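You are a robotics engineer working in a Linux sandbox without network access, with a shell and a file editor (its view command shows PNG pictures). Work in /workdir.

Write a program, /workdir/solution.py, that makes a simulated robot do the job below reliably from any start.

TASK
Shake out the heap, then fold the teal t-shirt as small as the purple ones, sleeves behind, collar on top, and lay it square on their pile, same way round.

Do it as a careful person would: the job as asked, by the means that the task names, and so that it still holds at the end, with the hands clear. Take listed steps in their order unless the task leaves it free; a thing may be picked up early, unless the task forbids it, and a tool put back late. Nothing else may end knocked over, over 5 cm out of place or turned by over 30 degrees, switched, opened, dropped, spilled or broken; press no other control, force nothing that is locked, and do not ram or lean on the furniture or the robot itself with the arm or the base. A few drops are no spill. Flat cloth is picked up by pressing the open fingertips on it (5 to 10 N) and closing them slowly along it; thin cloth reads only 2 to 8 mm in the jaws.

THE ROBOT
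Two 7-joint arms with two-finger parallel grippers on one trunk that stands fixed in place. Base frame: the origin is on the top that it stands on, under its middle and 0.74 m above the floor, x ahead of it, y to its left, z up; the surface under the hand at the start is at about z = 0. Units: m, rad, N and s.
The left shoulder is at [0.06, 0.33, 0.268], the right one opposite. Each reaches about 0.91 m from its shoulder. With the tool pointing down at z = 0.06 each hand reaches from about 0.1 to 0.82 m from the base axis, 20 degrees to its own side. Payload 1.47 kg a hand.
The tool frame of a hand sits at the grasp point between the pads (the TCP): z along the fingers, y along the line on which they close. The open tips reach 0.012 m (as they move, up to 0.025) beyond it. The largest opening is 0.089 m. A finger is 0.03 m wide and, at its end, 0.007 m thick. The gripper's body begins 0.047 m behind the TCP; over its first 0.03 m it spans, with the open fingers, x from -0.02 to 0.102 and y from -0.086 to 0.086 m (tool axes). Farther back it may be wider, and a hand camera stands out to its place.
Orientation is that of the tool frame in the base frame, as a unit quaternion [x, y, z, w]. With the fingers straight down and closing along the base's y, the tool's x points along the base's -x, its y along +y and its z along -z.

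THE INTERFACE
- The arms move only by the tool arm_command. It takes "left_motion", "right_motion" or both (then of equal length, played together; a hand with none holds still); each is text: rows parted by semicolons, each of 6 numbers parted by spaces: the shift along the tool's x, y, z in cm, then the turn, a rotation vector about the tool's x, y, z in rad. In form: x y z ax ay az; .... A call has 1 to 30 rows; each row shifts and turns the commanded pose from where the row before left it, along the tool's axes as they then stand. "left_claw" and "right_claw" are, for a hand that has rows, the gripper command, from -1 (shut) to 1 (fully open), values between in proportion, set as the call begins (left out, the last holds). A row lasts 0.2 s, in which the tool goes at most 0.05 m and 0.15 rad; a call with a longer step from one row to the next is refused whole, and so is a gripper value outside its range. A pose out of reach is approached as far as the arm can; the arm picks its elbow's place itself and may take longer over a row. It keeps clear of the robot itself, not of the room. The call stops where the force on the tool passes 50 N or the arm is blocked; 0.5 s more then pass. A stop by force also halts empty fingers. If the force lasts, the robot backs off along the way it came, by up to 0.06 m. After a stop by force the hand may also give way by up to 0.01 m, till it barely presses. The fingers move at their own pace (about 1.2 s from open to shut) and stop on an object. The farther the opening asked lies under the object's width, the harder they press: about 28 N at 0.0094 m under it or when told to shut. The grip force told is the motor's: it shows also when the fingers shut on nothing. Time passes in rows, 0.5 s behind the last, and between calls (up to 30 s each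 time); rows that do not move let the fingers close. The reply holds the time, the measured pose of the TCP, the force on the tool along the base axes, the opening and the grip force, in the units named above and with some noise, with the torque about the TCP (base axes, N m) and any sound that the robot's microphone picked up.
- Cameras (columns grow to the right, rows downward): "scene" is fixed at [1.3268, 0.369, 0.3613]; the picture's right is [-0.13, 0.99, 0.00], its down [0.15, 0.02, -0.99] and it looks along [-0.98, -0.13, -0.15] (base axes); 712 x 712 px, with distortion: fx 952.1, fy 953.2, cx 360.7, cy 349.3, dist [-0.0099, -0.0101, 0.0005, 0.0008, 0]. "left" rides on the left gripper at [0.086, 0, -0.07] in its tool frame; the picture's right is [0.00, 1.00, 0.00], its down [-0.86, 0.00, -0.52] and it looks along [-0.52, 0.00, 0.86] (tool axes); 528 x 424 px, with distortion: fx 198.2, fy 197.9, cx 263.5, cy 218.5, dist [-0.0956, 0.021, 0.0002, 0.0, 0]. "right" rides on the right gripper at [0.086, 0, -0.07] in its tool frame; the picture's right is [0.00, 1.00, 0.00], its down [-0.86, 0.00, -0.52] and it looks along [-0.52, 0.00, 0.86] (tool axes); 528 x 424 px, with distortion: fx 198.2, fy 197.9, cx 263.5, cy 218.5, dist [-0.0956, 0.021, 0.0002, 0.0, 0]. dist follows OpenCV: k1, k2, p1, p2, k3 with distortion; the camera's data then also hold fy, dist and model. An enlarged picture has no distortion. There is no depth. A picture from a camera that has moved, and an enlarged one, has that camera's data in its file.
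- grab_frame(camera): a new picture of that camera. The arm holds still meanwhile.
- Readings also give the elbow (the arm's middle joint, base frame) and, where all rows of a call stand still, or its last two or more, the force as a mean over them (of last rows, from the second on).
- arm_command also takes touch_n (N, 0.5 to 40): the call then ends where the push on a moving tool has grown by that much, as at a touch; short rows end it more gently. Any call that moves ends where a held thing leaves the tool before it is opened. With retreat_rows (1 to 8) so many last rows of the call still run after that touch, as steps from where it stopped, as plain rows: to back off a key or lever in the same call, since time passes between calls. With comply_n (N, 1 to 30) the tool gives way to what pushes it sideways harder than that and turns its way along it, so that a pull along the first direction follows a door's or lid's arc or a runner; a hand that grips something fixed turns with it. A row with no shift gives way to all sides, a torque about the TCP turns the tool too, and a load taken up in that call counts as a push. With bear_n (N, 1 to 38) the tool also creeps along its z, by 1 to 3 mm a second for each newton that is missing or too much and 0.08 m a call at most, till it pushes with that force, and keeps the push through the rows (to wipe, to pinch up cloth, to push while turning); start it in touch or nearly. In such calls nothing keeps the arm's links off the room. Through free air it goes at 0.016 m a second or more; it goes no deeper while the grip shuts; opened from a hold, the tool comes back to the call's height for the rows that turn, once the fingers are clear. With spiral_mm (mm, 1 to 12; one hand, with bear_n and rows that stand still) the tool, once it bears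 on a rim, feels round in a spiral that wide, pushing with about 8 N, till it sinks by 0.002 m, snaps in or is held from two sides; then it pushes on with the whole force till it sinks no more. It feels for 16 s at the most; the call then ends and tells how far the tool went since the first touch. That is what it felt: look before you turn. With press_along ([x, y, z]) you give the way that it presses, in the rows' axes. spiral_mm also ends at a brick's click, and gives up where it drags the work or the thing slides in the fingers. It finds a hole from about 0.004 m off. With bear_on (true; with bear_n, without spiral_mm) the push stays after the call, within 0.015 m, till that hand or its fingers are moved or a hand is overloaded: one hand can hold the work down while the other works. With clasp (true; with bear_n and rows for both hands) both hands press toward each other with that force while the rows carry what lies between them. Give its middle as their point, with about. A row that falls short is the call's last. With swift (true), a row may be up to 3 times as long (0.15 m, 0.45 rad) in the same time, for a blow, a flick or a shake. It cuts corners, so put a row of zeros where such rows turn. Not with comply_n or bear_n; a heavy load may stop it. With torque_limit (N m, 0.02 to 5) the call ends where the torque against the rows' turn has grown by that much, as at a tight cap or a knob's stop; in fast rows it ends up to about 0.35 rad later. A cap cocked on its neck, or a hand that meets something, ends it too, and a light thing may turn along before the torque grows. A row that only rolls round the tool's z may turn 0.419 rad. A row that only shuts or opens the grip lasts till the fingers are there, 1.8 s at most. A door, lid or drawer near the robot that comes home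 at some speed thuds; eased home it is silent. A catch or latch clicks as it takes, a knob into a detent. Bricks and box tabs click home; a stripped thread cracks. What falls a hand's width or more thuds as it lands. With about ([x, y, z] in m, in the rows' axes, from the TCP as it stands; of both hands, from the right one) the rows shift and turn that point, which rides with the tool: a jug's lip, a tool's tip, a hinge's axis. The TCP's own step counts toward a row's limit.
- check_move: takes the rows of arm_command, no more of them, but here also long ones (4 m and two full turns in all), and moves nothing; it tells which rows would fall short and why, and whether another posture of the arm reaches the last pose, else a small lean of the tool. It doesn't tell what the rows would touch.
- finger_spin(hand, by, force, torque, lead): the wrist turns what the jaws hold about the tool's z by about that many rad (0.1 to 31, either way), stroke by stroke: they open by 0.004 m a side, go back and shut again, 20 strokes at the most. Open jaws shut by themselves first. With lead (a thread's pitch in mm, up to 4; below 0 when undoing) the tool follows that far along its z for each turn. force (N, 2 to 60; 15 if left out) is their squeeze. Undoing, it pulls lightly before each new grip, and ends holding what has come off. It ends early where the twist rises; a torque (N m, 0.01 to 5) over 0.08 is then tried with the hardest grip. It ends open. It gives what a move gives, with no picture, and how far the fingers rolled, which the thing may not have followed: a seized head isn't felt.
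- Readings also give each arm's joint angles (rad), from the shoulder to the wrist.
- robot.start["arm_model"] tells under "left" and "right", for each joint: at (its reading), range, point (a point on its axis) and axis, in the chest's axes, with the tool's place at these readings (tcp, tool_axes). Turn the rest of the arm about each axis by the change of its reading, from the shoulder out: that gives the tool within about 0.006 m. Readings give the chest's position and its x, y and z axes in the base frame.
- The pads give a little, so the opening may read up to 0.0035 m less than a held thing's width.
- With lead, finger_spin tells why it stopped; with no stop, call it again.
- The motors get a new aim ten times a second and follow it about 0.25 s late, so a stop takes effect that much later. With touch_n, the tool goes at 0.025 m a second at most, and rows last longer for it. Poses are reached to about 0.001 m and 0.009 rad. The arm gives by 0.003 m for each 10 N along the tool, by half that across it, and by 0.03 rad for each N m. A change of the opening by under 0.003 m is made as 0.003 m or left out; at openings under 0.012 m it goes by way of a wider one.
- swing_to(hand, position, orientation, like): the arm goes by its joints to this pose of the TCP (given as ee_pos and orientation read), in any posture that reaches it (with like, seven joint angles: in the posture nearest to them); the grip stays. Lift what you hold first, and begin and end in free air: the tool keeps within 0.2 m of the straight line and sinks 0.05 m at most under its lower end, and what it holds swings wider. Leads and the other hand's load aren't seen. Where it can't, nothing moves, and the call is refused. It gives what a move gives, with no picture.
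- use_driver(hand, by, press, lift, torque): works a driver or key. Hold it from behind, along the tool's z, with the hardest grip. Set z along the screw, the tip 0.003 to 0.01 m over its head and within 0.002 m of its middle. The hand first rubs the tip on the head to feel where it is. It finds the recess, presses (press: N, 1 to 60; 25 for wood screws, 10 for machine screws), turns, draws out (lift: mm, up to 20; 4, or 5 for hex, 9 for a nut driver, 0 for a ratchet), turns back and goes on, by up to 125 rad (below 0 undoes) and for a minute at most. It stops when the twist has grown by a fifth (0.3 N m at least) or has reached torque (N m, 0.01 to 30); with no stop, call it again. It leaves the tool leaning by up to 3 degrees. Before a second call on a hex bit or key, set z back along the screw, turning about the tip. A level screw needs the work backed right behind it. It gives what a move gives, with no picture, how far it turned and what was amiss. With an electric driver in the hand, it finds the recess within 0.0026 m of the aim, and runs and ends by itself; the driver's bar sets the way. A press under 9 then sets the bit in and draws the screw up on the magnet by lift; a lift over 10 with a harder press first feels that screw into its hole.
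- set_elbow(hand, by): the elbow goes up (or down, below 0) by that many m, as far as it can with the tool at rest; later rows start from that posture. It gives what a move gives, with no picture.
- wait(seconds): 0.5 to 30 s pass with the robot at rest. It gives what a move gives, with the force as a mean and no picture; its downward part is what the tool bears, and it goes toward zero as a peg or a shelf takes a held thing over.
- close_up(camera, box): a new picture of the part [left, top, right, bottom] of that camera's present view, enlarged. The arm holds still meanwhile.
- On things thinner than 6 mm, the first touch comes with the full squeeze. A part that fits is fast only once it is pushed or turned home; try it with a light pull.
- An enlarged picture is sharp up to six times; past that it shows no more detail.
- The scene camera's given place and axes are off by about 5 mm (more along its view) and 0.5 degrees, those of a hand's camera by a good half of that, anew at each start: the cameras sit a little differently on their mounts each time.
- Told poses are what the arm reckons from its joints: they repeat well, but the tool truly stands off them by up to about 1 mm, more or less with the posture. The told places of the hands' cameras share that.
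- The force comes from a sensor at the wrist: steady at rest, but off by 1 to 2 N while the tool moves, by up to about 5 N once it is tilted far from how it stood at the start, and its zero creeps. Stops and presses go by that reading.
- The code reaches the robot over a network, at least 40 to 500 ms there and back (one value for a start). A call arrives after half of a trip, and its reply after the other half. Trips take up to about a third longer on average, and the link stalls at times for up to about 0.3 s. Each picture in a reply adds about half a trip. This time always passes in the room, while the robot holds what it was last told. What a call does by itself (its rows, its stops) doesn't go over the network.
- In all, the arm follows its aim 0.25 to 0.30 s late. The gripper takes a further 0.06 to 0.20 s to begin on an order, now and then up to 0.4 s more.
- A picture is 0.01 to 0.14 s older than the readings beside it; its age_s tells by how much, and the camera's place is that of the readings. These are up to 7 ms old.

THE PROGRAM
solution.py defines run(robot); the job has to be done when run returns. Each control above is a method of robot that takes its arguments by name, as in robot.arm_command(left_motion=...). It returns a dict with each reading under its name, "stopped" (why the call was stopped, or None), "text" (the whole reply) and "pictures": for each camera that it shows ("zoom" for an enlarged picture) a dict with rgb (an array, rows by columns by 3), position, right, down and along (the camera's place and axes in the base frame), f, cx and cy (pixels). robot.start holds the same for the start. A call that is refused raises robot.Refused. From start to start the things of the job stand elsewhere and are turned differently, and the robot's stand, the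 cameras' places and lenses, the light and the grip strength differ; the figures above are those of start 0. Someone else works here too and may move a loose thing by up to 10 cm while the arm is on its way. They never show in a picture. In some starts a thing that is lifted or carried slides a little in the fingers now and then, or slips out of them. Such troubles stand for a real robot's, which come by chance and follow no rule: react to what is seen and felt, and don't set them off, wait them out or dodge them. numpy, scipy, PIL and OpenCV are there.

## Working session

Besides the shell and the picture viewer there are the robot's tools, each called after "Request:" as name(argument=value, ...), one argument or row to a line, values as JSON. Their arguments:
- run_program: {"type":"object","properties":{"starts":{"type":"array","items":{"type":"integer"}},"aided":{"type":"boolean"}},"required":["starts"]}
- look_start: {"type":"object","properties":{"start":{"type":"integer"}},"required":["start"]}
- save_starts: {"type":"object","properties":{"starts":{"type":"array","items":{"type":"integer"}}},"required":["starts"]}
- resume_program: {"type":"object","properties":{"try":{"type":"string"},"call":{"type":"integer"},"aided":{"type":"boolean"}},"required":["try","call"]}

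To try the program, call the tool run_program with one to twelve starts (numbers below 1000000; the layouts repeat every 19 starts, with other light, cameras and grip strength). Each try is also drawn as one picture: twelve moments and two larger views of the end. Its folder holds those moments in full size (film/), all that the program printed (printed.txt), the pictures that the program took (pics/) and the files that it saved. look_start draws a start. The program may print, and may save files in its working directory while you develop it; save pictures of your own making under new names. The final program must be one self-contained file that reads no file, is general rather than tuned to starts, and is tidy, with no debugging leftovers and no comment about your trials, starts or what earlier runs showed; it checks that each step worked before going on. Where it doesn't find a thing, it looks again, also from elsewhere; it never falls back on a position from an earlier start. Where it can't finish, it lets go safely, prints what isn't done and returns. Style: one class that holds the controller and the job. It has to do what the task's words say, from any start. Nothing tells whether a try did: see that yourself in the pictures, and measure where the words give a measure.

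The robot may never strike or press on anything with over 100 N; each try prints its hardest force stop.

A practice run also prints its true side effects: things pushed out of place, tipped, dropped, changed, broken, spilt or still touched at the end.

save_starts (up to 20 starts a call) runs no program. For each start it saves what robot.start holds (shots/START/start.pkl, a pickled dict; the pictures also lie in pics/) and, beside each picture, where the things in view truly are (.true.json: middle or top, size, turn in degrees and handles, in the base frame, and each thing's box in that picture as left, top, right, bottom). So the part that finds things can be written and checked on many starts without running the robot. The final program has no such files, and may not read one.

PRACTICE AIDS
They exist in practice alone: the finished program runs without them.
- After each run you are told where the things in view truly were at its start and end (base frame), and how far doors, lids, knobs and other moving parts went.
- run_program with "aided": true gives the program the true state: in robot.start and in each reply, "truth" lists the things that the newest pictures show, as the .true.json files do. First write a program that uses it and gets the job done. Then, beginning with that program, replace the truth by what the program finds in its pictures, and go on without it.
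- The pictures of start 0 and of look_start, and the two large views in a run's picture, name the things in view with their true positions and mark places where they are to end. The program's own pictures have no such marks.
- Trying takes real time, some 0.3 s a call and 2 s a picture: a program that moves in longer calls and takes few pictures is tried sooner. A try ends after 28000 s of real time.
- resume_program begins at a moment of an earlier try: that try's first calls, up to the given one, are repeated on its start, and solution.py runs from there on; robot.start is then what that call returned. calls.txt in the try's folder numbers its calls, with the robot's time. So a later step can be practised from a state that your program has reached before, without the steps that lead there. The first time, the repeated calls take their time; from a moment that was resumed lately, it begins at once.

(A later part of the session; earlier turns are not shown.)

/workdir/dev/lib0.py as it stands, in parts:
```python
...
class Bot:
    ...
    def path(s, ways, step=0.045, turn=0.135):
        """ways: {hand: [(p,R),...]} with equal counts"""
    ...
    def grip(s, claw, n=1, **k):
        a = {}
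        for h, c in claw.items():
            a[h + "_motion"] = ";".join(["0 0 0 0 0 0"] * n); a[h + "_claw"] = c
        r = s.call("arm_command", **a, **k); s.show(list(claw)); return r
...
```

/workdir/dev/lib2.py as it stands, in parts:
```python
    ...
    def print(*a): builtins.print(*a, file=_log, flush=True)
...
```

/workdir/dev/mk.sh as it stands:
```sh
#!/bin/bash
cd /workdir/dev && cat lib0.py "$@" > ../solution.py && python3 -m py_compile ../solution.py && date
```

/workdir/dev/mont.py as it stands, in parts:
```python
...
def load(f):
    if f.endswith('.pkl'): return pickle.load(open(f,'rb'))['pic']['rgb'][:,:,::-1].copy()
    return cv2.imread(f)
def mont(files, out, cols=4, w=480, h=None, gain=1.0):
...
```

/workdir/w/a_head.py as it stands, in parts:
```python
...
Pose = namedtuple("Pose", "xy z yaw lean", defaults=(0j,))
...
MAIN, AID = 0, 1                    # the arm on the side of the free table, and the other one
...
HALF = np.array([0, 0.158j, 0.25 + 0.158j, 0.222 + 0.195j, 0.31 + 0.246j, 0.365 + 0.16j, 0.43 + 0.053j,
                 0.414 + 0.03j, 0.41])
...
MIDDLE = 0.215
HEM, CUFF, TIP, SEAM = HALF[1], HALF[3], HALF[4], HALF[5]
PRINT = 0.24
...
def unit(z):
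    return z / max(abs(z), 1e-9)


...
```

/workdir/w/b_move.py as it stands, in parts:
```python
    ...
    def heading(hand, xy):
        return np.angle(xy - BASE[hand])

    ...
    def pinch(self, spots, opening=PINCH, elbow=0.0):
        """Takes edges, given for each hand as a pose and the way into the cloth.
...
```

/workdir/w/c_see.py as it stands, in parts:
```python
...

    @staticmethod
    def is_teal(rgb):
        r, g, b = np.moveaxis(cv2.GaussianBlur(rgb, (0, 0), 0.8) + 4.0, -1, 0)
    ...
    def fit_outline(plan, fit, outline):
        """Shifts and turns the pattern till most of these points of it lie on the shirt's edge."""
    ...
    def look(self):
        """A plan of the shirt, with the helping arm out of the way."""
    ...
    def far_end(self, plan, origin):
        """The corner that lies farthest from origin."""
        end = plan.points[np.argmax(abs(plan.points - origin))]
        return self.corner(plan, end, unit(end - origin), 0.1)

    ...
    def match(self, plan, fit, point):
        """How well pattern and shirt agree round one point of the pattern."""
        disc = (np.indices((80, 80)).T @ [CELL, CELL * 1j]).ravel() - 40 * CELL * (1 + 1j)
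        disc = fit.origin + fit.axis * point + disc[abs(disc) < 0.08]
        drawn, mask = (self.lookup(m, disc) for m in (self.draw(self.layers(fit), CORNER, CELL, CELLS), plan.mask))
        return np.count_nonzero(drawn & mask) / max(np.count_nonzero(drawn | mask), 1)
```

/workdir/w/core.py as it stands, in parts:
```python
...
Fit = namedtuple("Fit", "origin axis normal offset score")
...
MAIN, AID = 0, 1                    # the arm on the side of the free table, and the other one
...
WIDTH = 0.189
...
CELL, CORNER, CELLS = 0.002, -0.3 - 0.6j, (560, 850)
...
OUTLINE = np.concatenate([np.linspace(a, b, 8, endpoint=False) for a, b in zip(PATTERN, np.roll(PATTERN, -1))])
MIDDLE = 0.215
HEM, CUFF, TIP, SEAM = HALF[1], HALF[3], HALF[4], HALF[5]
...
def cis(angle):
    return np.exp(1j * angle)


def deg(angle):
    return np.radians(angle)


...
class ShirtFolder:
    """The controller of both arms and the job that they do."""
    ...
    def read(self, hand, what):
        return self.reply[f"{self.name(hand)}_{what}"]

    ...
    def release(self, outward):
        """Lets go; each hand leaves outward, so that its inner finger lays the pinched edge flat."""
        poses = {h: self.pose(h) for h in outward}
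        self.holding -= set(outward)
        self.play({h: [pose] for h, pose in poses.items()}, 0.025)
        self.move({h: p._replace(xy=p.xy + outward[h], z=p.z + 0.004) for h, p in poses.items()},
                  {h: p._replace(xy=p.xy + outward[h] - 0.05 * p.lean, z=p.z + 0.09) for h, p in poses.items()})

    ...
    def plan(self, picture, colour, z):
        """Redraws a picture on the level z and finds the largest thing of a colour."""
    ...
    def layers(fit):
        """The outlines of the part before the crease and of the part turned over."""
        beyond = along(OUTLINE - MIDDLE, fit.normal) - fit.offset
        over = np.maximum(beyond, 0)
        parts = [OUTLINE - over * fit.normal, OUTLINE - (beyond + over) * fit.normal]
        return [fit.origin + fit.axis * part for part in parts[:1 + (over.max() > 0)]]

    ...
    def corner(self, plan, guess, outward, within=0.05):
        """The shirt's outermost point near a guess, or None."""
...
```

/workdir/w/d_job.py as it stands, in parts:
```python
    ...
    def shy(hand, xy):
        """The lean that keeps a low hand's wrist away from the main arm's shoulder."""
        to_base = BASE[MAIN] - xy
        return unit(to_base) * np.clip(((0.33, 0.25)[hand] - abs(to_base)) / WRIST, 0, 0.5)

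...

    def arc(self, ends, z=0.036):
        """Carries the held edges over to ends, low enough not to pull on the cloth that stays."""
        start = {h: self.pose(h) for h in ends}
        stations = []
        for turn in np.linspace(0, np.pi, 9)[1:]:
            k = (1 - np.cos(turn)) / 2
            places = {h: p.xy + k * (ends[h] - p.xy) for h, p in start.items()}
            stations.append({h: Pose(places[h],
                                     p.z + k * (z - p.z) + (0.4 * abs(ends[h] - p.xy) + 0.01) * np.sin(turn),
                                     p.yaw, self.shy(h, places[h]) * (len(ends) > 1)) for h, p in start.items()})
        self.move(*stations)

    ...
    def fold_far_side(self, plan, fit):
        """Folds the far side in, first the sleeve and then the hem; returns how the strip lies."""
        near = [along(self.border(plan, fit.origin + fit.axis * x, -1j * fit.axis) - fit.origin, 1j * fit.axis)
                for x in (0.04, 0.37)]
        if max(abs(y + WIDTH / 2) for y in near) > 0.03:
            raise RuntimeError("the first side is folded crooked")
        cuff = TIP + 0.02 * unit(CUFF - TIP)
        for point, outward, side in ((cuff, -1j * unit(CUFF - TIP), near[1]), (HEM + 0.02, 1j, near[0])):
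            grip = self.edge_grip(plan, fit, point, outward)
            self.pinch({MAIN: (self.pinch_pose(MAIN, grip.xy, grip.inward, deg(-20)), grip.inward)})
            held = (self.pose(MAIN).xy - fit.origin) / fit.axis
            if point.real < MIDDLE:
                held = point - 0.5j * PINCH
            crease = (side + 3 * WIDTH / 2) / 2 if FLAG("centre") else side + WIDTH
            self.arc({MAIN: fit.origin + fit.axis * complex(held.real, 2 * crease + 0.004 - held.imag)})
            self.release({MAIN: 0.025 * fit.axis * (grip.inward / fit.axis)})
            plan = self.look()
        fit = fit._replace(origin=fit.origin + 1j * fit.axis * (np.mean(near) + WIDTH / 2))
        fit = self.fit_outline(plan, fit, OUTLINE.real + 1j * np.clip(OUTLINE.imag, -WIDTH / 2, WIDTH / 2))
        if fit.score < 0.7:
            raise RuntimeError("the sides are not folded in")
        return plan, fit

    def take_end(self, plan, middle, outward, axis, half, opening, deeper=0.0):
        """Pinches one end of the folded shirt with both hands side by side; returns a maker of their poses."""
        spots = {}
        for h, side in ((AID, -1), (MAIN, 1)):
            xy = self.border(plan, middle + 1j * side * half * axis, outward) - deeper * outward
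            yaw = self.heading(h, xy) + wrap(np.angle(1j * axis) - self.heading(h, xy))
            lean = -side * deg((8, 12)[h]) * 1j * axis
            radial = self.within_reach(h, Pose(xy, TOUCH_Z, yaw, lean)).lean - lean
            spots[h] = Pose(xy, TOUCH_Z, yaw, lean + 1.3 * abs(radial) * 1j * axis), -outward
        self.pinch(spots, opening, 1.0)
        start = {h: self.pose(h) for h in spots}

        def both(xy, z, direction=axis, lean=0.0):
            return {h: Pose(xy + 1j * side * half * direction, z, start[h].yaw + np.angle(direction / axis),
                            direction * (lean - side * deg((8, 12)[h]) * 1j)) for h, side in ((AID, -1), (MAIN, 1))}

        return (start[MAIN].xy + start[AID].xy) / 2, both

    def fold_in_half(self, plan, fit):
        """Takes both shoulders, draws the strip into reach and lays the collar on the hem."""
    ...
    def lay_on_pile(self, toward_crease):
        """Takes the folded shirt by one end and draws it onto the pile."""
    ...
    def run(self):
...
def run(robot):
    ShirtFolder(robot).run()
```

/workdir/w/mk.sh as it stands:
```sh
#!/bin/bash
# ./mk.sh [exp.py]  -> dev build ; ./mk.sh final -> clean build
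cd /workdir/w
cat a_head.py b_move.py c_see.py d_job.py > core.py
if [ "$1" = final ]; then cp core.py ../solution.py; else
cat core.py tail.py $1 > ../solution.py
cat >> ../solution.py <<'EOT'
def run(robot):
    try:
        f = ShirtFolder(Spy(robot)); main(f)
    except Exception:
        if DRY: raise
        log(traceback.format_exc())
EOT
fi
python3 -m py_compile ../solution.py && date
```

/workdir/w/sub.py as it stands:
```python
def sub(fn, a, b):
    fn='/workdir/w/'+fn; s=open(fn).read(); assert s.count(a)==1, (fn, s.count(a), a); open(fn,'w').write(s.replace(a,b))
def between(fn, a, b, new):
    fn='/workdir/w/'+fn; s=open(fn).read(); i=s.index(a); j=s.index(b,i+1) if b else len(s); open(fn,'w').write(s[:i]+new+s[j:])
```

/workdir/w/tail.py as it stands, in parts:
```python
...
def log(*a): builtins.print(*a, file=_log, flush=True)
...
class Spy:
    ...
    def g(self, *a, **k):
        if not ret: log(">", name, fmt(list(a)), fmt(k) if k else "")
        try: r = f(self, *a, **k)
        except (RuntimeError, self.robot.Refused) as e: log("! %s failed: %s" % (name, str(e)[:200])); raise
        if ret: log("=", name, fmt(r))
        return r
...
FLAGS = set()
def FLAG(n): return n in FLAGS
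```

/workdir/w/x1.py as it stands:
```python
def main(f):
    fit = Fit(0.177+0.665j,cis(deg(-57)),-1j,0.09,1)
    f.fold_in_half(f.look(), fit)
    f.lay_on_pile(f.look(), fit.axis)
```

```bash
cd /workdir/w; cat > ed2.py <<'E'
from sub import *
sub('d_job.py','''            crease = (side + 3 * WIDTH / 2) / 2 if FLAG("centre") else side + WIDTH
            self.arc({MAIN: fit.origin + fit.axis * complex(held.real, 2 * crease + 0.004 - held.imag)})
            self.release({MAIN: 0.025 * fit.axis * (grip.inward / fit.axis)})
''','''            self.arc({MAIN: fit.origin + fit.axis * complex(held.real, 2 * (side + WIDTH) + 0.004 - held.imag)},
                     np.angle(-np.conj(outward) / outward))
            self.release({MAIN: 0.025 * fit.axis * np.conj(outward)})
''')
sub('d_job.py','def arc(self, ends, z=0.036):','def arc(self, ends, twist=0.0, z=0.036):')
sub('d_job.py','p.yaw, self.shy(h, places[h]) * (len(ends) > 1))','p.yaw + k * twist, self.shy(h, places[h]) * (len(ends) > 1))')
E
python3 ed2.py
python3 - <<'E' > ids.py
import pickle
print("IDS =",{round(pickle.load(open('/workdir/shots/%d/start.pkl'%k,'rb'))['pictures']['scene']['f'],2):k for k in range(19)})
E
cat ids.py > x1.py; cat >> x1.py <<'E'
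def main(f):
    k = IDS.get(round(f.robot.start["pictures"]["scene"]["f"], 2), 0)
    if k % 2: FLAGS.add("low")
    if k % 3 == 0: FLAGS.add("crease")
    log("FLAGS", k, FLAGS)
    f.run()
E
./mk.sh x1.py; cat fake.py | head -50; cd ..; cat > w/tout.py <<'E'
import sys, pickle, time; sys.path.insert(0,'/workdir/dev')
exec(open('/workdir/w/core.py').read())
from mont import mont
s=ShirtFolder.__new__(ShirtFolder); s.side=1; s.creases=None; s.edge=0.55
ims=[]
for f in sys.argv[1:]:
    d=pickle.load(open(f,'rb')); p=s.plan(d['pic'],s.is_teal,0.006); t=time.process_time()
    axis = cis(deg(-49)); fit = Fit(p.points.mean() - axis * (MIDDLE + 0.04j), axis, 1, 1, 0)
    fit = s.fit_outline(p, fit, OUTLINE[(OUTLINE.imag > -0.06) & (OUTLINE.real > 0.15)])
    place, outward = fit.origin + fit.axis * HEM, fit.axis * cis(deg(135)); g=s.corner(p,place,outward,0.15)
    print(f,np.round(fit.origin,3),round(np.degrees(np.angle(fit.axis))),round(fit.score,2),round(abs(g.xy-place),3),round(time.process_time()-t,2))
    im=p.rgb[:,:,::-1].copy()
    for L in s.layers(fit):
        z=(L-CORNER)/CELL*16; cv2.polylines(im,[np.rint(np.c_[z.imag,z.real]).astype(np.int32)],True,(0,255,255),1,cv2.LINE_AA,shift=4)
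    ims.append(im[140:470,370:750].copy())
mont(ims,'/workdir/tmp/a.jpg',5,380,330)
E
python3 w/tout.py runs/017_start4/v_07.pkl runs/017_start{2,3,8}/v_05.pkl runs/017_start9/v_06.pkl
```

```text
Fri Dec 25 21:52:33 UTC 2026
# kinematic dry run: python3 w/fake.py START pkl pkl ...   (pictures handed out in order)
import sys, pickle, numpy as np, os
from scipy.spatial.transform import Rotation as Rot
exec(open('/workdir/dev/kin.py').read())
class Refused(Exception): pass
class Out(BaseException): pass
class Fake:
    Refused = Refused
    def __init__(s, start, pics):
        s.start = pickle.load(open('/workdir/shots/%d/start.pkl' % start, 'rb')); s.pics = pics
        s.k = {h: Kin(s.start, h) for h in ('left', 'right')}
        s.st = dict(s.start, stopped=None); s.q = {h: np.array(s.start['arm_model'][h]['at']) for h in s.k}
    def put(s, h):
        tp, tR, pts, _ = s.k[h].fk(s.q[h])
        s.st[h + '_ee_pos'] = list(tp); s.st[h + '_orientation'] = list(Rot.from_matrix(tR).as_quat()); s.st[h + '_joint angles'] = list(s.q[h]); s.st[h + '_elbow'] = list(pts[3])
    def arm_command(s, **a):
        n = 0
        for h in s.k:
            if h + '_motion' not in a: continue
            p, R, _, _ = s.k[h].fk(s.q[h]); ex = 9; worst = 0; dqm = 0
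            rows = a[h + '_motion'].split(';'); n = len(rows); assert n <= 30
            for r in rows:
                v = np.array(r.split(), float); m = 3 if a.get('swift') else 1
                assert np.linalg.norm(v[:3]) <= 5 * m + 1e-3, v
                assert np.linalg.norm(v[3:]) <= 0.15 * m + 1e-4, v
                p = p + R @ v[:3] / 100; R = R @ Rot.from_rotvec(v[3:]).as_matrix()
                q, e = s.k[h].ik(s.q[h], p, R); dqm = max(dqm, abs(q - s.q[h]).max()); s.q[h] = q; worst = max(worst, e)
                pts = s.k[h].fk(q)[2]; ex = min(ex, pts[2][0], pts[3][0])
            s.put(h)
            if h + '_claw' in a: s.st[h + '_width'] = max(0.003, (a[h + '_claw'] + 1) / 2 * 0.089)
            if ex < -0.1 or worst > 0.003 or dqm > 0.6: print('      !!!! [%s rows %d minelbowx %.2f err %.3f dq %.2f]' % (h, n, ex, worst, dqm))
        s.st['time'] += 0.2 * n + 0.65
        return dict(s.st)
    def swing_to(s, hand, position, orientation, like=None):
        q, e = s.k[hand].ik(like, np.array(position), Rot.from_quat(orientation).as_matrix(), 100); s.q[hand] = q; s.put(hand); s.st['time'] += 2
        if e > 0.003: print('      !!!! swing err', e)
        return dict(s.st)
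    def close_up(s, camera, box):
        if not s.pics: raise Out()
        return dict(s.st, pictures={'zoom': pickle.load(open('/workdir/' + s.pics.pop(0), 'rb'))['pic']})
    def grab_frame(s, camera): return dict(s.st, pictures={camera: s.start['pictures'][camera]})
    def wait(s, seconds): return dict(s.st)
if __name__ == '__main__':
    os.makedirs('/tmp/dry', exist_ok=True); os.chdir('/tmp/dry')
    G = {'DRY': True}; exec(open('/workdir/solution.py').read(), G)
    try: G['run'](Fake(int(sys.argv[1]), sys.argv[2:]))
    except Out: print('out of pictures')
runs/017_start4/v_07.pkl (0.191+0.647j) -52 0.91 0.069 0.04
runs/017_start2/v_05.pkl (0.208+0.681j) -64 0.82 0.081 0.04
runs/017_start3/v_05.pkl (0.191+0.652j) -61 0.86 0.051 0.04
runs/017_start8/v_05.pkl (0.191+0.664j) -60 0.86 0.101 0.03
runs/017_start9/v_06.pkl (0.196+0.671j) -58 0.86 0.08 0.03
```

View /workdir/tmp/a.jpg

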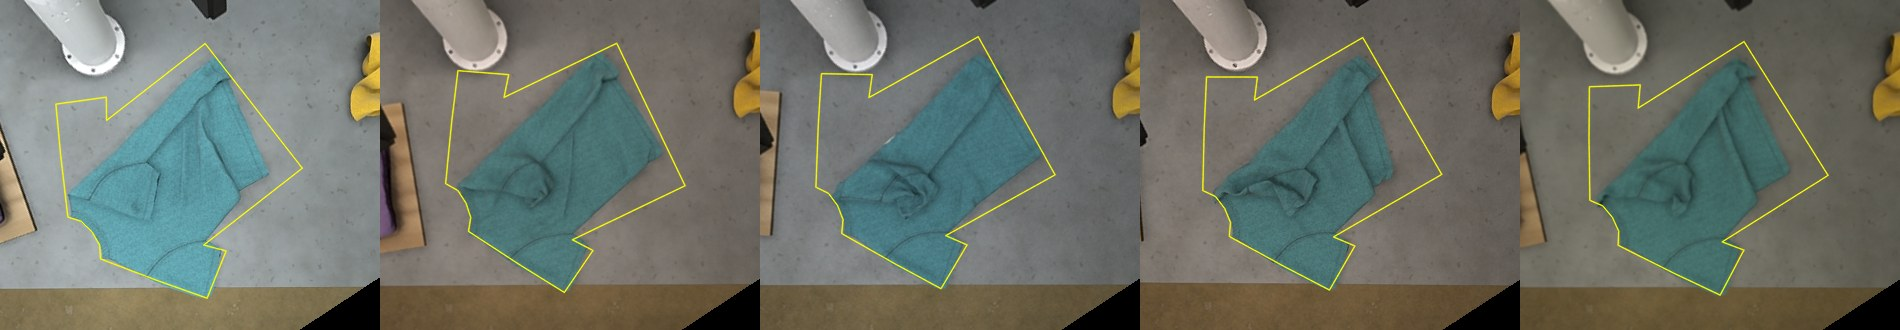

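```bash
cd /workdir/w; cat > ed3.py <<'E'
from sub import *
sub('d_job.py','''            place, outward = fit.origin + fit.axis * HEM, fit.axis * cis(deg(135))
''','''            foot = self.far_end(plan, fit.origin + fit.axis * TIP).xy
            axis = unit((fit.origin + fit.axis * np.conj(NECK) - foot) / (np.conj(NECK) + 0.5j * WIDTH))
            place, outward = foot + axis * (HEM + 0.5j * WIDTH), axis * cis(deg(135))
''')
sub('a_head.py','HEM, CUFF, TIP, SEAM = HALF[1], HALF[3], HALF[4], HALF[5]','HEM, _, CUFF, TIP, SEAM, NECK = HALF[1:7]')
sub('d_job.py','axis = cis(deg(-49))','axis = cis(deg(-52))')
E
python3 ed3.py; ./mk.sh x1.py; cd ..; python3 w/fake.py 1 runs/017_start4/v_06.pkl runs/017_start4/v_07.pkl runs/017_start3/v_05.pkl 2>&1 | grep -v '^  #' | cut -c1-170
cat ids.py > /dev/null 2>&1; cat w/ids.py > w/x2.py; cat >> w/x2.py <<'E'
def main(f):
    FLAGS.update(os.environ.get("FL","").split())
    fit = Fit(0.185+0.645j,cis(deg(-51)),1,1,1)
    plan, fit = f.fold_far_side(f.look(), fit)
    f.fold_in_half(plan, fit)
    f.lay_on_pile(fit.axis)
E
w/mk.sh x2.py;  python3 w/fake.py 1 runs/017_start4/v_0{7,8,9}.pkl runs/017_start4/v_1{1,0}.pkl 2>&1 | cut -c1-200 | sed 's/F=.*w=/w=/'; FL="crease low" python3 w/fake.py 1 runs/017_start4/v_0{7,8,9}.pkl runs/017_start4/v_1{1,0}.pkl 2>&1 | cut -c1-200 | sed 's/F=.*w=/w=/' | tail -22
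```

```text
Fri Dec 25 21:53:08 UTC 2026
FLAGS 1 {'low'}
= fit_creased Fit(O=(0.453,0.570) th=-159 n=-1 off=0.116 sc=0.954)
= print 986
= match 0.758
> spread_by_shoulder [plan Fit(O=(0.453,0.570) th=-159 n=-1 off=0.116 sc=0.954) 1] 
> drag [G((0.505,0.416) in152)] 
> pinch [{0:[(0.505,0.416,0.033 y62 l0@0) (-0.886,0.463)]}] 
      !!!! [left rows 1 minelbowx -0.11 err 0.000 dq 0.00]
= fit_creased Fit(O=(0.167,0.613) th=-46 n=-89 off=0.088 sc=0.885)
= print 0
= match 0.000
> spread_by_shoulder [plan Fit(O=(0.167,0.613) th=-46 n=-89 off=0.088 sc=0.885) -1.000] 
> drag [G((0.323,0.675) in-104)] 
> pinch [{0:[(0.323,0.675,0.033 y-14 l0@0) (-0.249,-0.969)]}] 
      !!!! [left rows 1 minelbowx -0.11 err 0.000 dq 0.00]
= fit_creased Fit(O=(0.161,0.621) th=-55 n=-80 off=0.048 sc=0.935)
= print 0
= match 0.000
> spread_by_shoulder [plan Fit(O=(0.161,0.621) th=-55 n=-80 off=0.048 sc=0.935) -1] 
> drag [G((0.156,0.630) in-74)] 
> pinch [{0:[(0.156,0.630,0.033 y16 l0@0) (0.282,-0.959)]}] 
      !!!! [left rows 1 minelbowx -0.11 err 0.000 dq 0.00]
out of pictures
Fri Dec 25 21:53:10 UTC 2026
  #1 t=2.0/0 swi r p=[ 0.4  -0.1   0.35] w=0.0888 e=[ 0.05 -0.34  0.57] q=[ 0.6 -0.2  0.   1.9  0.   1.4 -0. ]
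  #2 t=4.0/0 swi l p=[0.32 0.5  0.45] w=0.0888 e=[-0.08  0.3   0.53] q=[-0.3 -0.7 -0.2  2.  -0.1  1.6  0.1]
  #3 PIC v_01 left 
> fold_far_side [plan Fit(O=(0.185,0.645) th=-51 n=0 off=1.000 sc=1.000)] 
> pinch [{0:[(0.553,0.567,0.033 y-21 l0@0) (-0.357,-0.934)]}] 
  #4 t=6.0/0 swi l p=[0.553 0.567 0.133] w=0.0888 e=[0.2  0.4  0.52] q=[-0.4  0.4 -0.   1.9  0.   0.9 -0.8]
  #5 t=7.5/0 arm l p=[0.553 0.567 0.033] w=0.0360 e=[0.23 0.41 0.49] q=[-0.4  0.5 -0.   1.9  0.   0.7 -0.8]
  #6 t=8.7/0 arm l p=[0.553 0.567 0.033] w=0.0360 e=[0.23 0.41 0.49] q=[-0.4  0.5 -0.   1.9  0.   0.7 -0.8]
  #7 t=10.3/0 arm l p=[0.546 0.55  0.033] w=0.0030 e=[0.23 0.41 0.5 ] q=[-0.4  0.5  0.   2.  -0.   0.7 -0.8]
  #8 t=13.6/0 arm l p=[0.35  0.391 0.036] w=0.0030 e=[0.07 0.33 0.57] q=[-0.3 -0.1  0.1  2.9  0.   0.4 -1.7]
  #9 t=14.4/0 arm l p=[0.35  0.391 0.036] w=0.0250 e=[0.07 0.33 0.57] q=[-0.3 -0.1  0.1  2.9  0.   0.4 -1.7]
  #10 t=15.7/0 arm l p=[0.326 0.387 0.126] w=0.0250 e=[-0.04  0.29  0.54] q=[-0.3 -0.6  0.1  2.9  0.1  0.8 -1.7]
  #11 t=17.7/0 swi l p=[0.32 0.5  0.45] w=0.0250 e=[-0.08  0.3   0.53] q=[-0.3 -0.7 -0.2  2.  -0.1  1.6  0.1]
      !!!! [left rows 1 minelbowx -0.11 err 0.000 dq 0.00]
  #12 t=18.6/0 arm l p=[0.32 0.5  0.45] w=0.0890 e=[-0.08  0.3   0.53] q=[-0.3 -0.7 -0.2  2.  -0.1  1.6  0.1]
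  #13 PIC v_02 left 
> pinch [{0:[(0.274,0.691,0.033 y129 l0@0) (-0.777,-0.629)]}] 
  #14 t=20.6/0 swi l p=[0.274 0.691 0.133] w=0.0890 e=[0.08 0.37 0.56] q=[-1.  -0.  -0.   2.4  0.   0.8  1.2]
  #15 t=22.0/0 arm l p=[0.274 0.691 0.033] w=0.0360 e=[0.12 0.43 0.54] q=[-1.   0.2 -0.   2.4  0.   0.5  1.2]
  #16 t=23.2/0 arm l p=[0.274 0.691 0.033] w=0.0360 e=[0.12 0.43 0.54] q=[-1.   0.2 -0.   2.4  0.   0.5  1.2]
  #17 t=24.9/0 arm l p=[0.26  0.68  0.033] w=0.0030 e=[0.11 0.42 0.55] q=[-1.   0.2 -0.   2.5  0.   0.5  1.2]
  #18 t=27.1/0 arm l p=[0.191 0.624 0.036] w=0.0030 e=[0.07 0.36 0.56] q=[-1.1 -0.1 -0.1  2.8 -0.   0.4  1.1]
  #19 t=28.0/0 arm l p=[0.191 0.624 0.036] w=0.0250 e=[0.07 0.36 0.56] q=[-1.1 -0.1 -0.1  2.8 -0.   0.4  1.1]
  #20 t=29.2/0 arm l p=[0.172 0.609 0.126] w=0.0250 e=[0.02 0.26 0.56] q=[-1.1 -0.4 -0.1  2.8 -0.   0.8  1.1]
  #21 t=31.2/0 swi l p=[0.32 0.5  0.45] w=0.0250 e=[-0.08  0.3   0.53] q=[-0.3 -0.7 -0.2  2.  -0.1  1.6  0.1]
      !!!! [left rows 1 minelbowx -0.11 err 0.000 dq 0.00]
  #22 t=32.1/0 arm l p=[0.32 0.5  0.45] w=0.0890 e=[-0.08  0.3   0.53] q=[-0.3 -0.7 -0.2  2.  -0.1  1.6  0.1]
  #23 PIC v_03 left 
Traceback (most recent call last):
  File "/workdir/w/fake.py", line 46, in <module>
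    try: G['run'](Fake(int(sys.argv[1]), sys.argv[2:]))
         ~~~~~~~~^^^^^^^^^^^^^^^^^^^^^^^^^^^^^^^^^^^^^^
  File "<string>", line 797, in run
  File "<string>", line 792, in main
  File "<string>", line 772, in g
  File "<string>", line 631, in fold_far_side
  File "<string>", line 772, in g
TypeError: ShirtFolder.fit_outline() takes 3 positional arguments but 4 were given
> pinch [{0:[(0.274,0.691,0.033 y129 l0@0) (-0.777,-0.629)]}] 
  #14 t=20.6/0 swi l p=[0.274 0.691 0.133] w=0.0890 e=[0.08 0.37 0.56] q=[-1.  -0.  -0.   2.4  0.   0.8  1.2]
  #15 t=22.0/0 arm l p=[0.274 0.691 0.033] w=0.0360 e=[0.12 0.43 0.54] q=[-1.   0.2 -0.   2.4  0.   0.5  1.2]
  #16 t=23.2/0 arm l p=[0.274 0.691 0.033] w=0.0360 e=[0.12 0.43 0.54] q=[-1.   0.2 -0.   2.4  0.   0.5  1.2]
  #17 t=24.9/0 arm l p=[0.26  0.68  0.033] w=0.0030 e=[0.11 0.42 0.55] q=[-1.   0.2 -0.   2.5  0.   0.5  1.2]
  #18 t=27.1/0 arm l p=[0.191 0.624 0.036] w=0.0030 e=[0.07 0.36 0.56] q=[-1.1 -0.1 -0.1  2.8 -0.   0.4  1.1]
  #19 t=28.0/0 arm l p=[0.191 0.624 0.036] w=0.0250 e=[0.07 0.36 0.56] q=[-1.1 -0.1 -0.1  2.8 -0.   0.4  1.1]
  #20 t=29.2/0 arm l p=[0.172 0.609 0.126] w=0.0250 e=[0.02 0.26 0.56] q=[-1.1 -0.4 -0.1  2.8 -0.   0.8  1.1]
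  #21 t=31.2/0 swi l p=[0.32 0.5  0.45] w=0.0250 e=[-0.08  0.3   0.53] q=[-0.3 -0.7 -0.2  2.  -0.1  1.6  0.1]
      !!!! [left rows 1 minelbowx -0.11 err 0.000 dq 0.00]
  #22 t=32.1/0 arm l p=[0.32 0.5  0.45] w=0.0890 e=[-0.08  0.3   0.53] q=[-0.3 -0.7 -0.2  2.  -0.1  1.6  0.1]
  #23 PIC v_03 left 
Traceback (most recent call last):
  File "/workdir/w/fake.py", line 46, in <module>
    try: G['run'](Fake(int(sys.argv[1]), sys.argv[2:]))
         ~~~~~~~~^^^^^^^^^^^^^^^^^^^^^^^^^^^^^^^^^^^^^^
  File "<string>", line 797, in run
  File "<string>", line 792, in main
  File "<string>", line 772, in g
  File "<string>", line 631, in fold_far_side
  File "<string>", line 772, in g
TypeError: ShirtFolder.fit_outline() takes 3 positional arguments but 4 were given
```

```bash
cd /workdir/w; cat > ed4.py <<'E'
from sub import *
sub('c_see.py','''    @staticmethod
    def fit_outline(plan, fit''','''    def fit_outline(self, plan, fit''')
sub('d_job.py','''        cuff = TIP + 0.02 * unit(CUFF - TIP)
''','''        cuff = np.linspace(TIP, CUFF, 11)[2:-1]
        cuff = cuff[min(np.count_nonzero((fit.origin + fit.axis * cuff).real > self.edge - 0.015), len(cuff) - 1)]
''')
E
python3 ed4.py; cd ..; sed -i 's/ex < -0.1 /ex < -0.12 /' w/fake.py; w/mk.sh x2.py;  python3 w/fake.py 1 runs/017_start4/v_0{7,8,9}.pkl runs/017_start4/v_1{1,0}.pkl 2>&1 | cut -c1-200 | sed 's/F=.*w=/w=/; s/^  #[0-9]* t=[0-9./]*//' | tail -n +25 | awk '!(/w=0.0360|w=0.0440|w=0.0560|w=0.0450|w=0.0890/)'; FL="crease low" python3 w/fake.py 1 runs/017_start4/v_0{7,8,9}.pkl runs/017_start4/v_1{1,0}.pkl 2>&1 | cut -c1-200 | sed 's/F=.*w=/w=/; s/^  #[0-9]* t=[0-9./]*//' | tail -13
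```

```text
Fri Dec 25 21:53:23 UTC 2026
  #23 PIC v_03 left 
= fit_outline Fit(O=(0.170,0.628) th=-47 n=0 off=1.000 sc=0.817)
> fold_in_half [plan Fit(O=(0.170,0.628) th=-47 n=0 off=1.000 sc=0.817)] 
> pinch [{1:[(0.383,0.284,0.033 y43 l12@43) (-0.684,0.729)] 0:[(0.506,0.386,0.033 y43 l8@-137) (-0.684,0.729)]} 0.044 1.000] 
 swi r p=[0.367 0.27  0.133] w=0.0888 e=[ 0.16 -0.13  0.47] q=[ 1.1  0.6  0.   1.5 -0.1  0.8  0.4]
 arm l p=[0.491 0.402 0.033] w=0.0030 e=[0.22 0.24 0.5 ] q=[ 0.8  0.5 -1.   2.2  0.7  0.9  0. ]
 arm r p=[0.367 0.3   0.033] w=0.0030 e=[ 0.17 -0.09  0.41] q=[ 1.1  0.9  0.   1.3 -0.1  0.7  0.5]
 arm l p=[0.624 0.261 0.11 ] w=0.0030 e=[0.25 0.21 0.47] q=[ 0.8  0.7 -0.9  1.6  0.7  1.2  0.4]
 arm r p=[0.507 0.151 0.11 ] w=0.0030 e=[ 0.21 -0.18  0.48] q=[ 0.8  0.6  0.   1.6 -0.   0.7  0.1]
 arm l p=[0.417 0.482 0.045] w=0.0030 e=[0.19 0.29 0.53] q=[ 0.7  0.4 -1.1  2.4  0.5  0.8 -0.1]
 arm r p=[0.3   0.372 0.045] w=0.0030 e=[ 0.14 -0.08  0.4 ] q=[ 1.3  0.9  0.   1.3 -0.2  0.5  0.7]
 arm l p=[0.417 0.482 0.045] w=0.0250 e=[0.19 0.29 0.53] q=[ 0.7  0.4 -1.1  2.4  0.5  0.8 -0.1]
 arm r p=[0.3   0.372 0.045] w=0.0250 e=[ 0.14 -0.08  0.4 ] q=[ 1.3  0.9  0.   1.3 -0.2  0.5  0.7]
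 arm l p=[0.401 0.508 0.135] w=0.0250 e=[0.13 0.29 0.55] q=[ 1.2  0.3 -1.8  2.4  0.3  1.  -0. ]
 arm r p=[0.269 0.378 0.135] w=0.0250 e=[ 0.12 -0.1   0.44] q=[ 1.3  0.8  0.   1.3 -0.2  0.7  0.7]
> lay_on_pile [(0.684,-0.729)] 
 swi r p=[0.33 0.03 0.34] w=0.0250 e=[ 0.04 -0.35  0.56] q=[ 0.9 -0.3  0.   2.1  0.   1.1 -0. ]
  #35 PIC v_04 right 
= print 661
= find_pile [(0.341,0.054) (0.933,0.359)]
 swi l p=[0.32 0.5  0.45] w=0.0250 e=[-0.08  0.3   0.53] q=[-0.3 -0.7 -0.2  2.  -0.1  1.6  0.1]
  #39 PIC v_05 left 
> pinch [{1:[(0.270,0.432,0.033 y33 l44@33) (0.548,-0.836)] 0:[(0.389,0.505,0.033 y33 l8@-147) (0.548,-0.836)]} 0.056 1.000] 
 arm l p=[0.404 0.481 0.033] w=0.0030 e=[0.18 0.31 0.54] q=[ 0.5  0.3 -0.9  2.5  0.4  0.7 -0.1]
 arm r p=[0.285 0.408 0.033] w=0.0030 e=[ 0.11 -0.06  0.37] q=[ 1.4  1.  -0.1  1.3 -1.2  0.4  1.9]
 arm l p=[0.455 0.173 0.32 ] w=0.0030 e=[0.05 0.37 0.56] q=[ 0.8 -0.3 -0.4  2.1 -0.   1.2  2.3]
 arm r p=[0.506 0.042 0.32 ] w=0.0030 e=[ 0.21 -0.29  0.52] q=[ 0.   0.4  0.8  1.4 -0.1  1.4 -1.2]
 arm l p=[0.241 0.09  0.091] w=0.0030 e=[0.02 0.39 0.56] q=[ 0.9 -0.4 -0.   2.9  0.   0.5  2.8]
 arm r p=[ 0.291 -0.04   0.091] w=0.0030 e=[ 0.04 -0.29  0.56] q=[-0.  -0.2  0.9  2.6  0.6  0.6 -1.6]
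 arm l p=[0.241 0.09  0.091] w=0.0250 e=[0.02 0.39 0.56] q=[ 0.9 -0.4 -0.   2.9  0.   0.5  2.8]
 arm r p=[ 0.291 -0.04   0.091] w=0.0250 e=[ 0.04 -0.29  0.56] q=[-0.  -0.2  0.9  2.6  0.6  0.6 -1.6]
 arm l p=[0.206 0.084 0.181] w=0.0250 e=[-0.03  0.46  0.52] q=[ 1.  -0.7  0.   2.8  0.1  0.9  2.9]
 arm r p=[ 0.262 -0.063  0.181] w=0.0250 e=[-0.08 -0.31  0.53] q=[ 0.1 -0.6  0.7  2.6  0.7  1.1 -1.6]
 arm r p=[0.366 0.284 0.033] w=0.0030 e=[ 0.17 -0.1   0.42] q=[ 1.1  0.9  0.   1.4 -0.2  0.7  0.7]
 arm l p=[0.334 0.126 0.33 ] w=0.0030 e=[-0.02  0.06  0.37] q=[ 2.   1.4 -2.4  2.2  1.   2.1  1.6]
 arm r p=[ 0.384 -0.004  0.33 ] w=0.0030 e=[ 0.07 -0.32  0.57] q=[ 0.7 -0.1 -0.   1.9  0.2  1.3 -1.3]
      !!!! [left rows 5 minelbowx -0.14 err 0.000 dq 0.10]
 arm l p=[0.213 0.08  0.26 ] w=0.0030 e=[-0.12  0.09  0.25] q=[ 2.3  1.8 -2.5  2.5  1.1  2.2  1.8]
 arm r p=[ 0.263 -0.051  0.26 ] w=0.0030 e=[-0.01 -0.4   0.55] q=[ 0.8 -0.5  0.   2.5  0.2  1.1 -1.2]
      !!!! [left rows 7 minelbowx -0.13 err 0.000 dq 0.17]
 arm l p=[0.399 0.151 0.091] w=0.0030 e=[0.1  0.04 0.31] q=[ 1.6  1.5 -1.7  2.2  1.4  2.1  1.3]
 arm r p=[0.45  0.021 0.091] w=0.0030 e=[ 0.23 -0.2   0.48] q=[ 0.7  0.6 -0.1  1.6  0.3  1.3 -1.5]
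 arm l p=[0.399 0.151 0.091] w=0.0250 e=[0.1  0.04 0.31] q=[ 1.6  1.5 -1.7  2.2  1.4  2.1  1.3]
 arm r p=[0.45  0.021 0.091] w=0.0250 e=[ 0.23 -0.2   0.48] q=[ 0.7  0.6 -0.1  1.6  0.3  1.3 -1.5]
 arm l p=[0.439 0.174 0.181] w=0.0250 e=[0.15 0.06 0.35] q=[ 1.4  1.3 -1.9  2.   1.3  2.2  1.3]
 arm r p=[0.495 0.027 0.181] w=0.0250 e=[ 0.24 -0.21  0.47] q=[ 0.6  0.7 -0.1  1.3  0.3  1.6 -1.4]
```

```bash
cd /workdir/w; cat > ed5.py <<'E'
from sub import *
sub('d_job.py','self.pinch(spots, opening, 1.0)','self.pinch(spots, opening, 0.5)')
sub('d_job.py','''            return {h: Pose(xy + 1j * side * half * direction, z, start[h].yaw + np.angle(direction / axis),
                            direction * (lean - side * deg((8, 12)[h]) * 1j)) for h, side in ((AID, -1), (MAIN, 1))}
''','''            places = {h: xy + 1j * side * half * direction for h, side in ((AID, -1), (MAIN, 1))}
            return {h: Pose(place, z, min(start[h].yaw + np.angle(direction / axis), self.heading(h, place) + deg(160)),
                            direction * (lean + deg((-8, 12)[h]) * 1j)) for h, place in places.items()}
''')
E
python3 ed5.py; ./mk.sh x1.py; cat > lg.sh <<'E'
#!/bin/bash
# compact summary of a run's logs: lg.sh RUN [starts...]
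r=$1; shift; ds=""; if [ $# = 0 ]; then ds=$(ls -d runs/${r}_start* | sort -V); else for k in "$@"; do ds="$ds runs/${r}_start$k"; done; fi
for d in $ds; do echo -n "=== ${d#runs/}: "; python3 - $d/log.txt <<'P'
import sys,re
o=[];ex=9;t=0;rt=0
for l in open(sys.argv[1]):
    m=re.search(r' t=([\d.]+)/(\d+).* e=\[ *(-?[\d.]+)',l)
    if m: t=m[1]; rt=m[2]; ex=min(ex,float(m[3])); continue
    m=re.match(r'  #(\d+) PIC v_(\d+)',l)
    if m: o.append('| v%s#%s'%(m[2],m[1])); continue
    m=re.match(r'= fit_(creased|outline) .*th=(\S+) .*sc=(\S+?)\)',l)
    if m:
        if m[1]=='outline' or float(m[3])>0.8: o.append('%s(%s %.2f)'%(m[1][0],m[2],float(m[3])))
        continue
    m=re.match(r'= (print|match) (\S+)',l)
    if m: o.append(m[1][0]+m[2][:4]); continue
    m=re.match(r'> (\w+)',l)
    if m:
        n={'spread_by_side':'side?','spread_by_shoulder':'sh?','spread':'SPREAD','drag':'DRAG','pinch':''}.get(m[1],m[1].upper())
        if n: o.append(n)
        continue
    if l.startswith('!'):
        x='!'+l.split(':',1)[1].strip()[:70]
        if x not in o[-1:]: o.append(x)
    elif l.startswith(('FLAGS','*')) or 'Error' in l: o.append(l.strip()[:150])
    elif 'REFUSED' in l: o.append('REF')
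print('t=%s/%s elbow %.2f'%(t,rt,ex),' '.join(o))
P
done
E
cd ..; w/lg.sh 017 4
```

```text
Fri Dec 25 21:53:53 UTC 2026
=== 017_start4: t=296.3/1144 elbow -0.06 | v01#3 DRAG | v02#15 c(135 0.81) SPREAD | v03#30 c(-37 0.95) p942 m0.92 side? sh? DRAG | v04#42 SPREAD | v05#57 c(-176 0.94) p955 m0.62 sh? SPREAD | v06#72 c(-159 0.95) p986 m0.77 side? SPREAD | v07#88 c(-47 0.89) p0 FOLD_FAR_SIDE | v08#98 FOLD_FAR_SIDE | v09#108 FOLD_IN_HALF !stopped in row 1 (right hand): the force on the tool passed its limit  RECOVER | v10#124 DRAG | v11#137 p661
```

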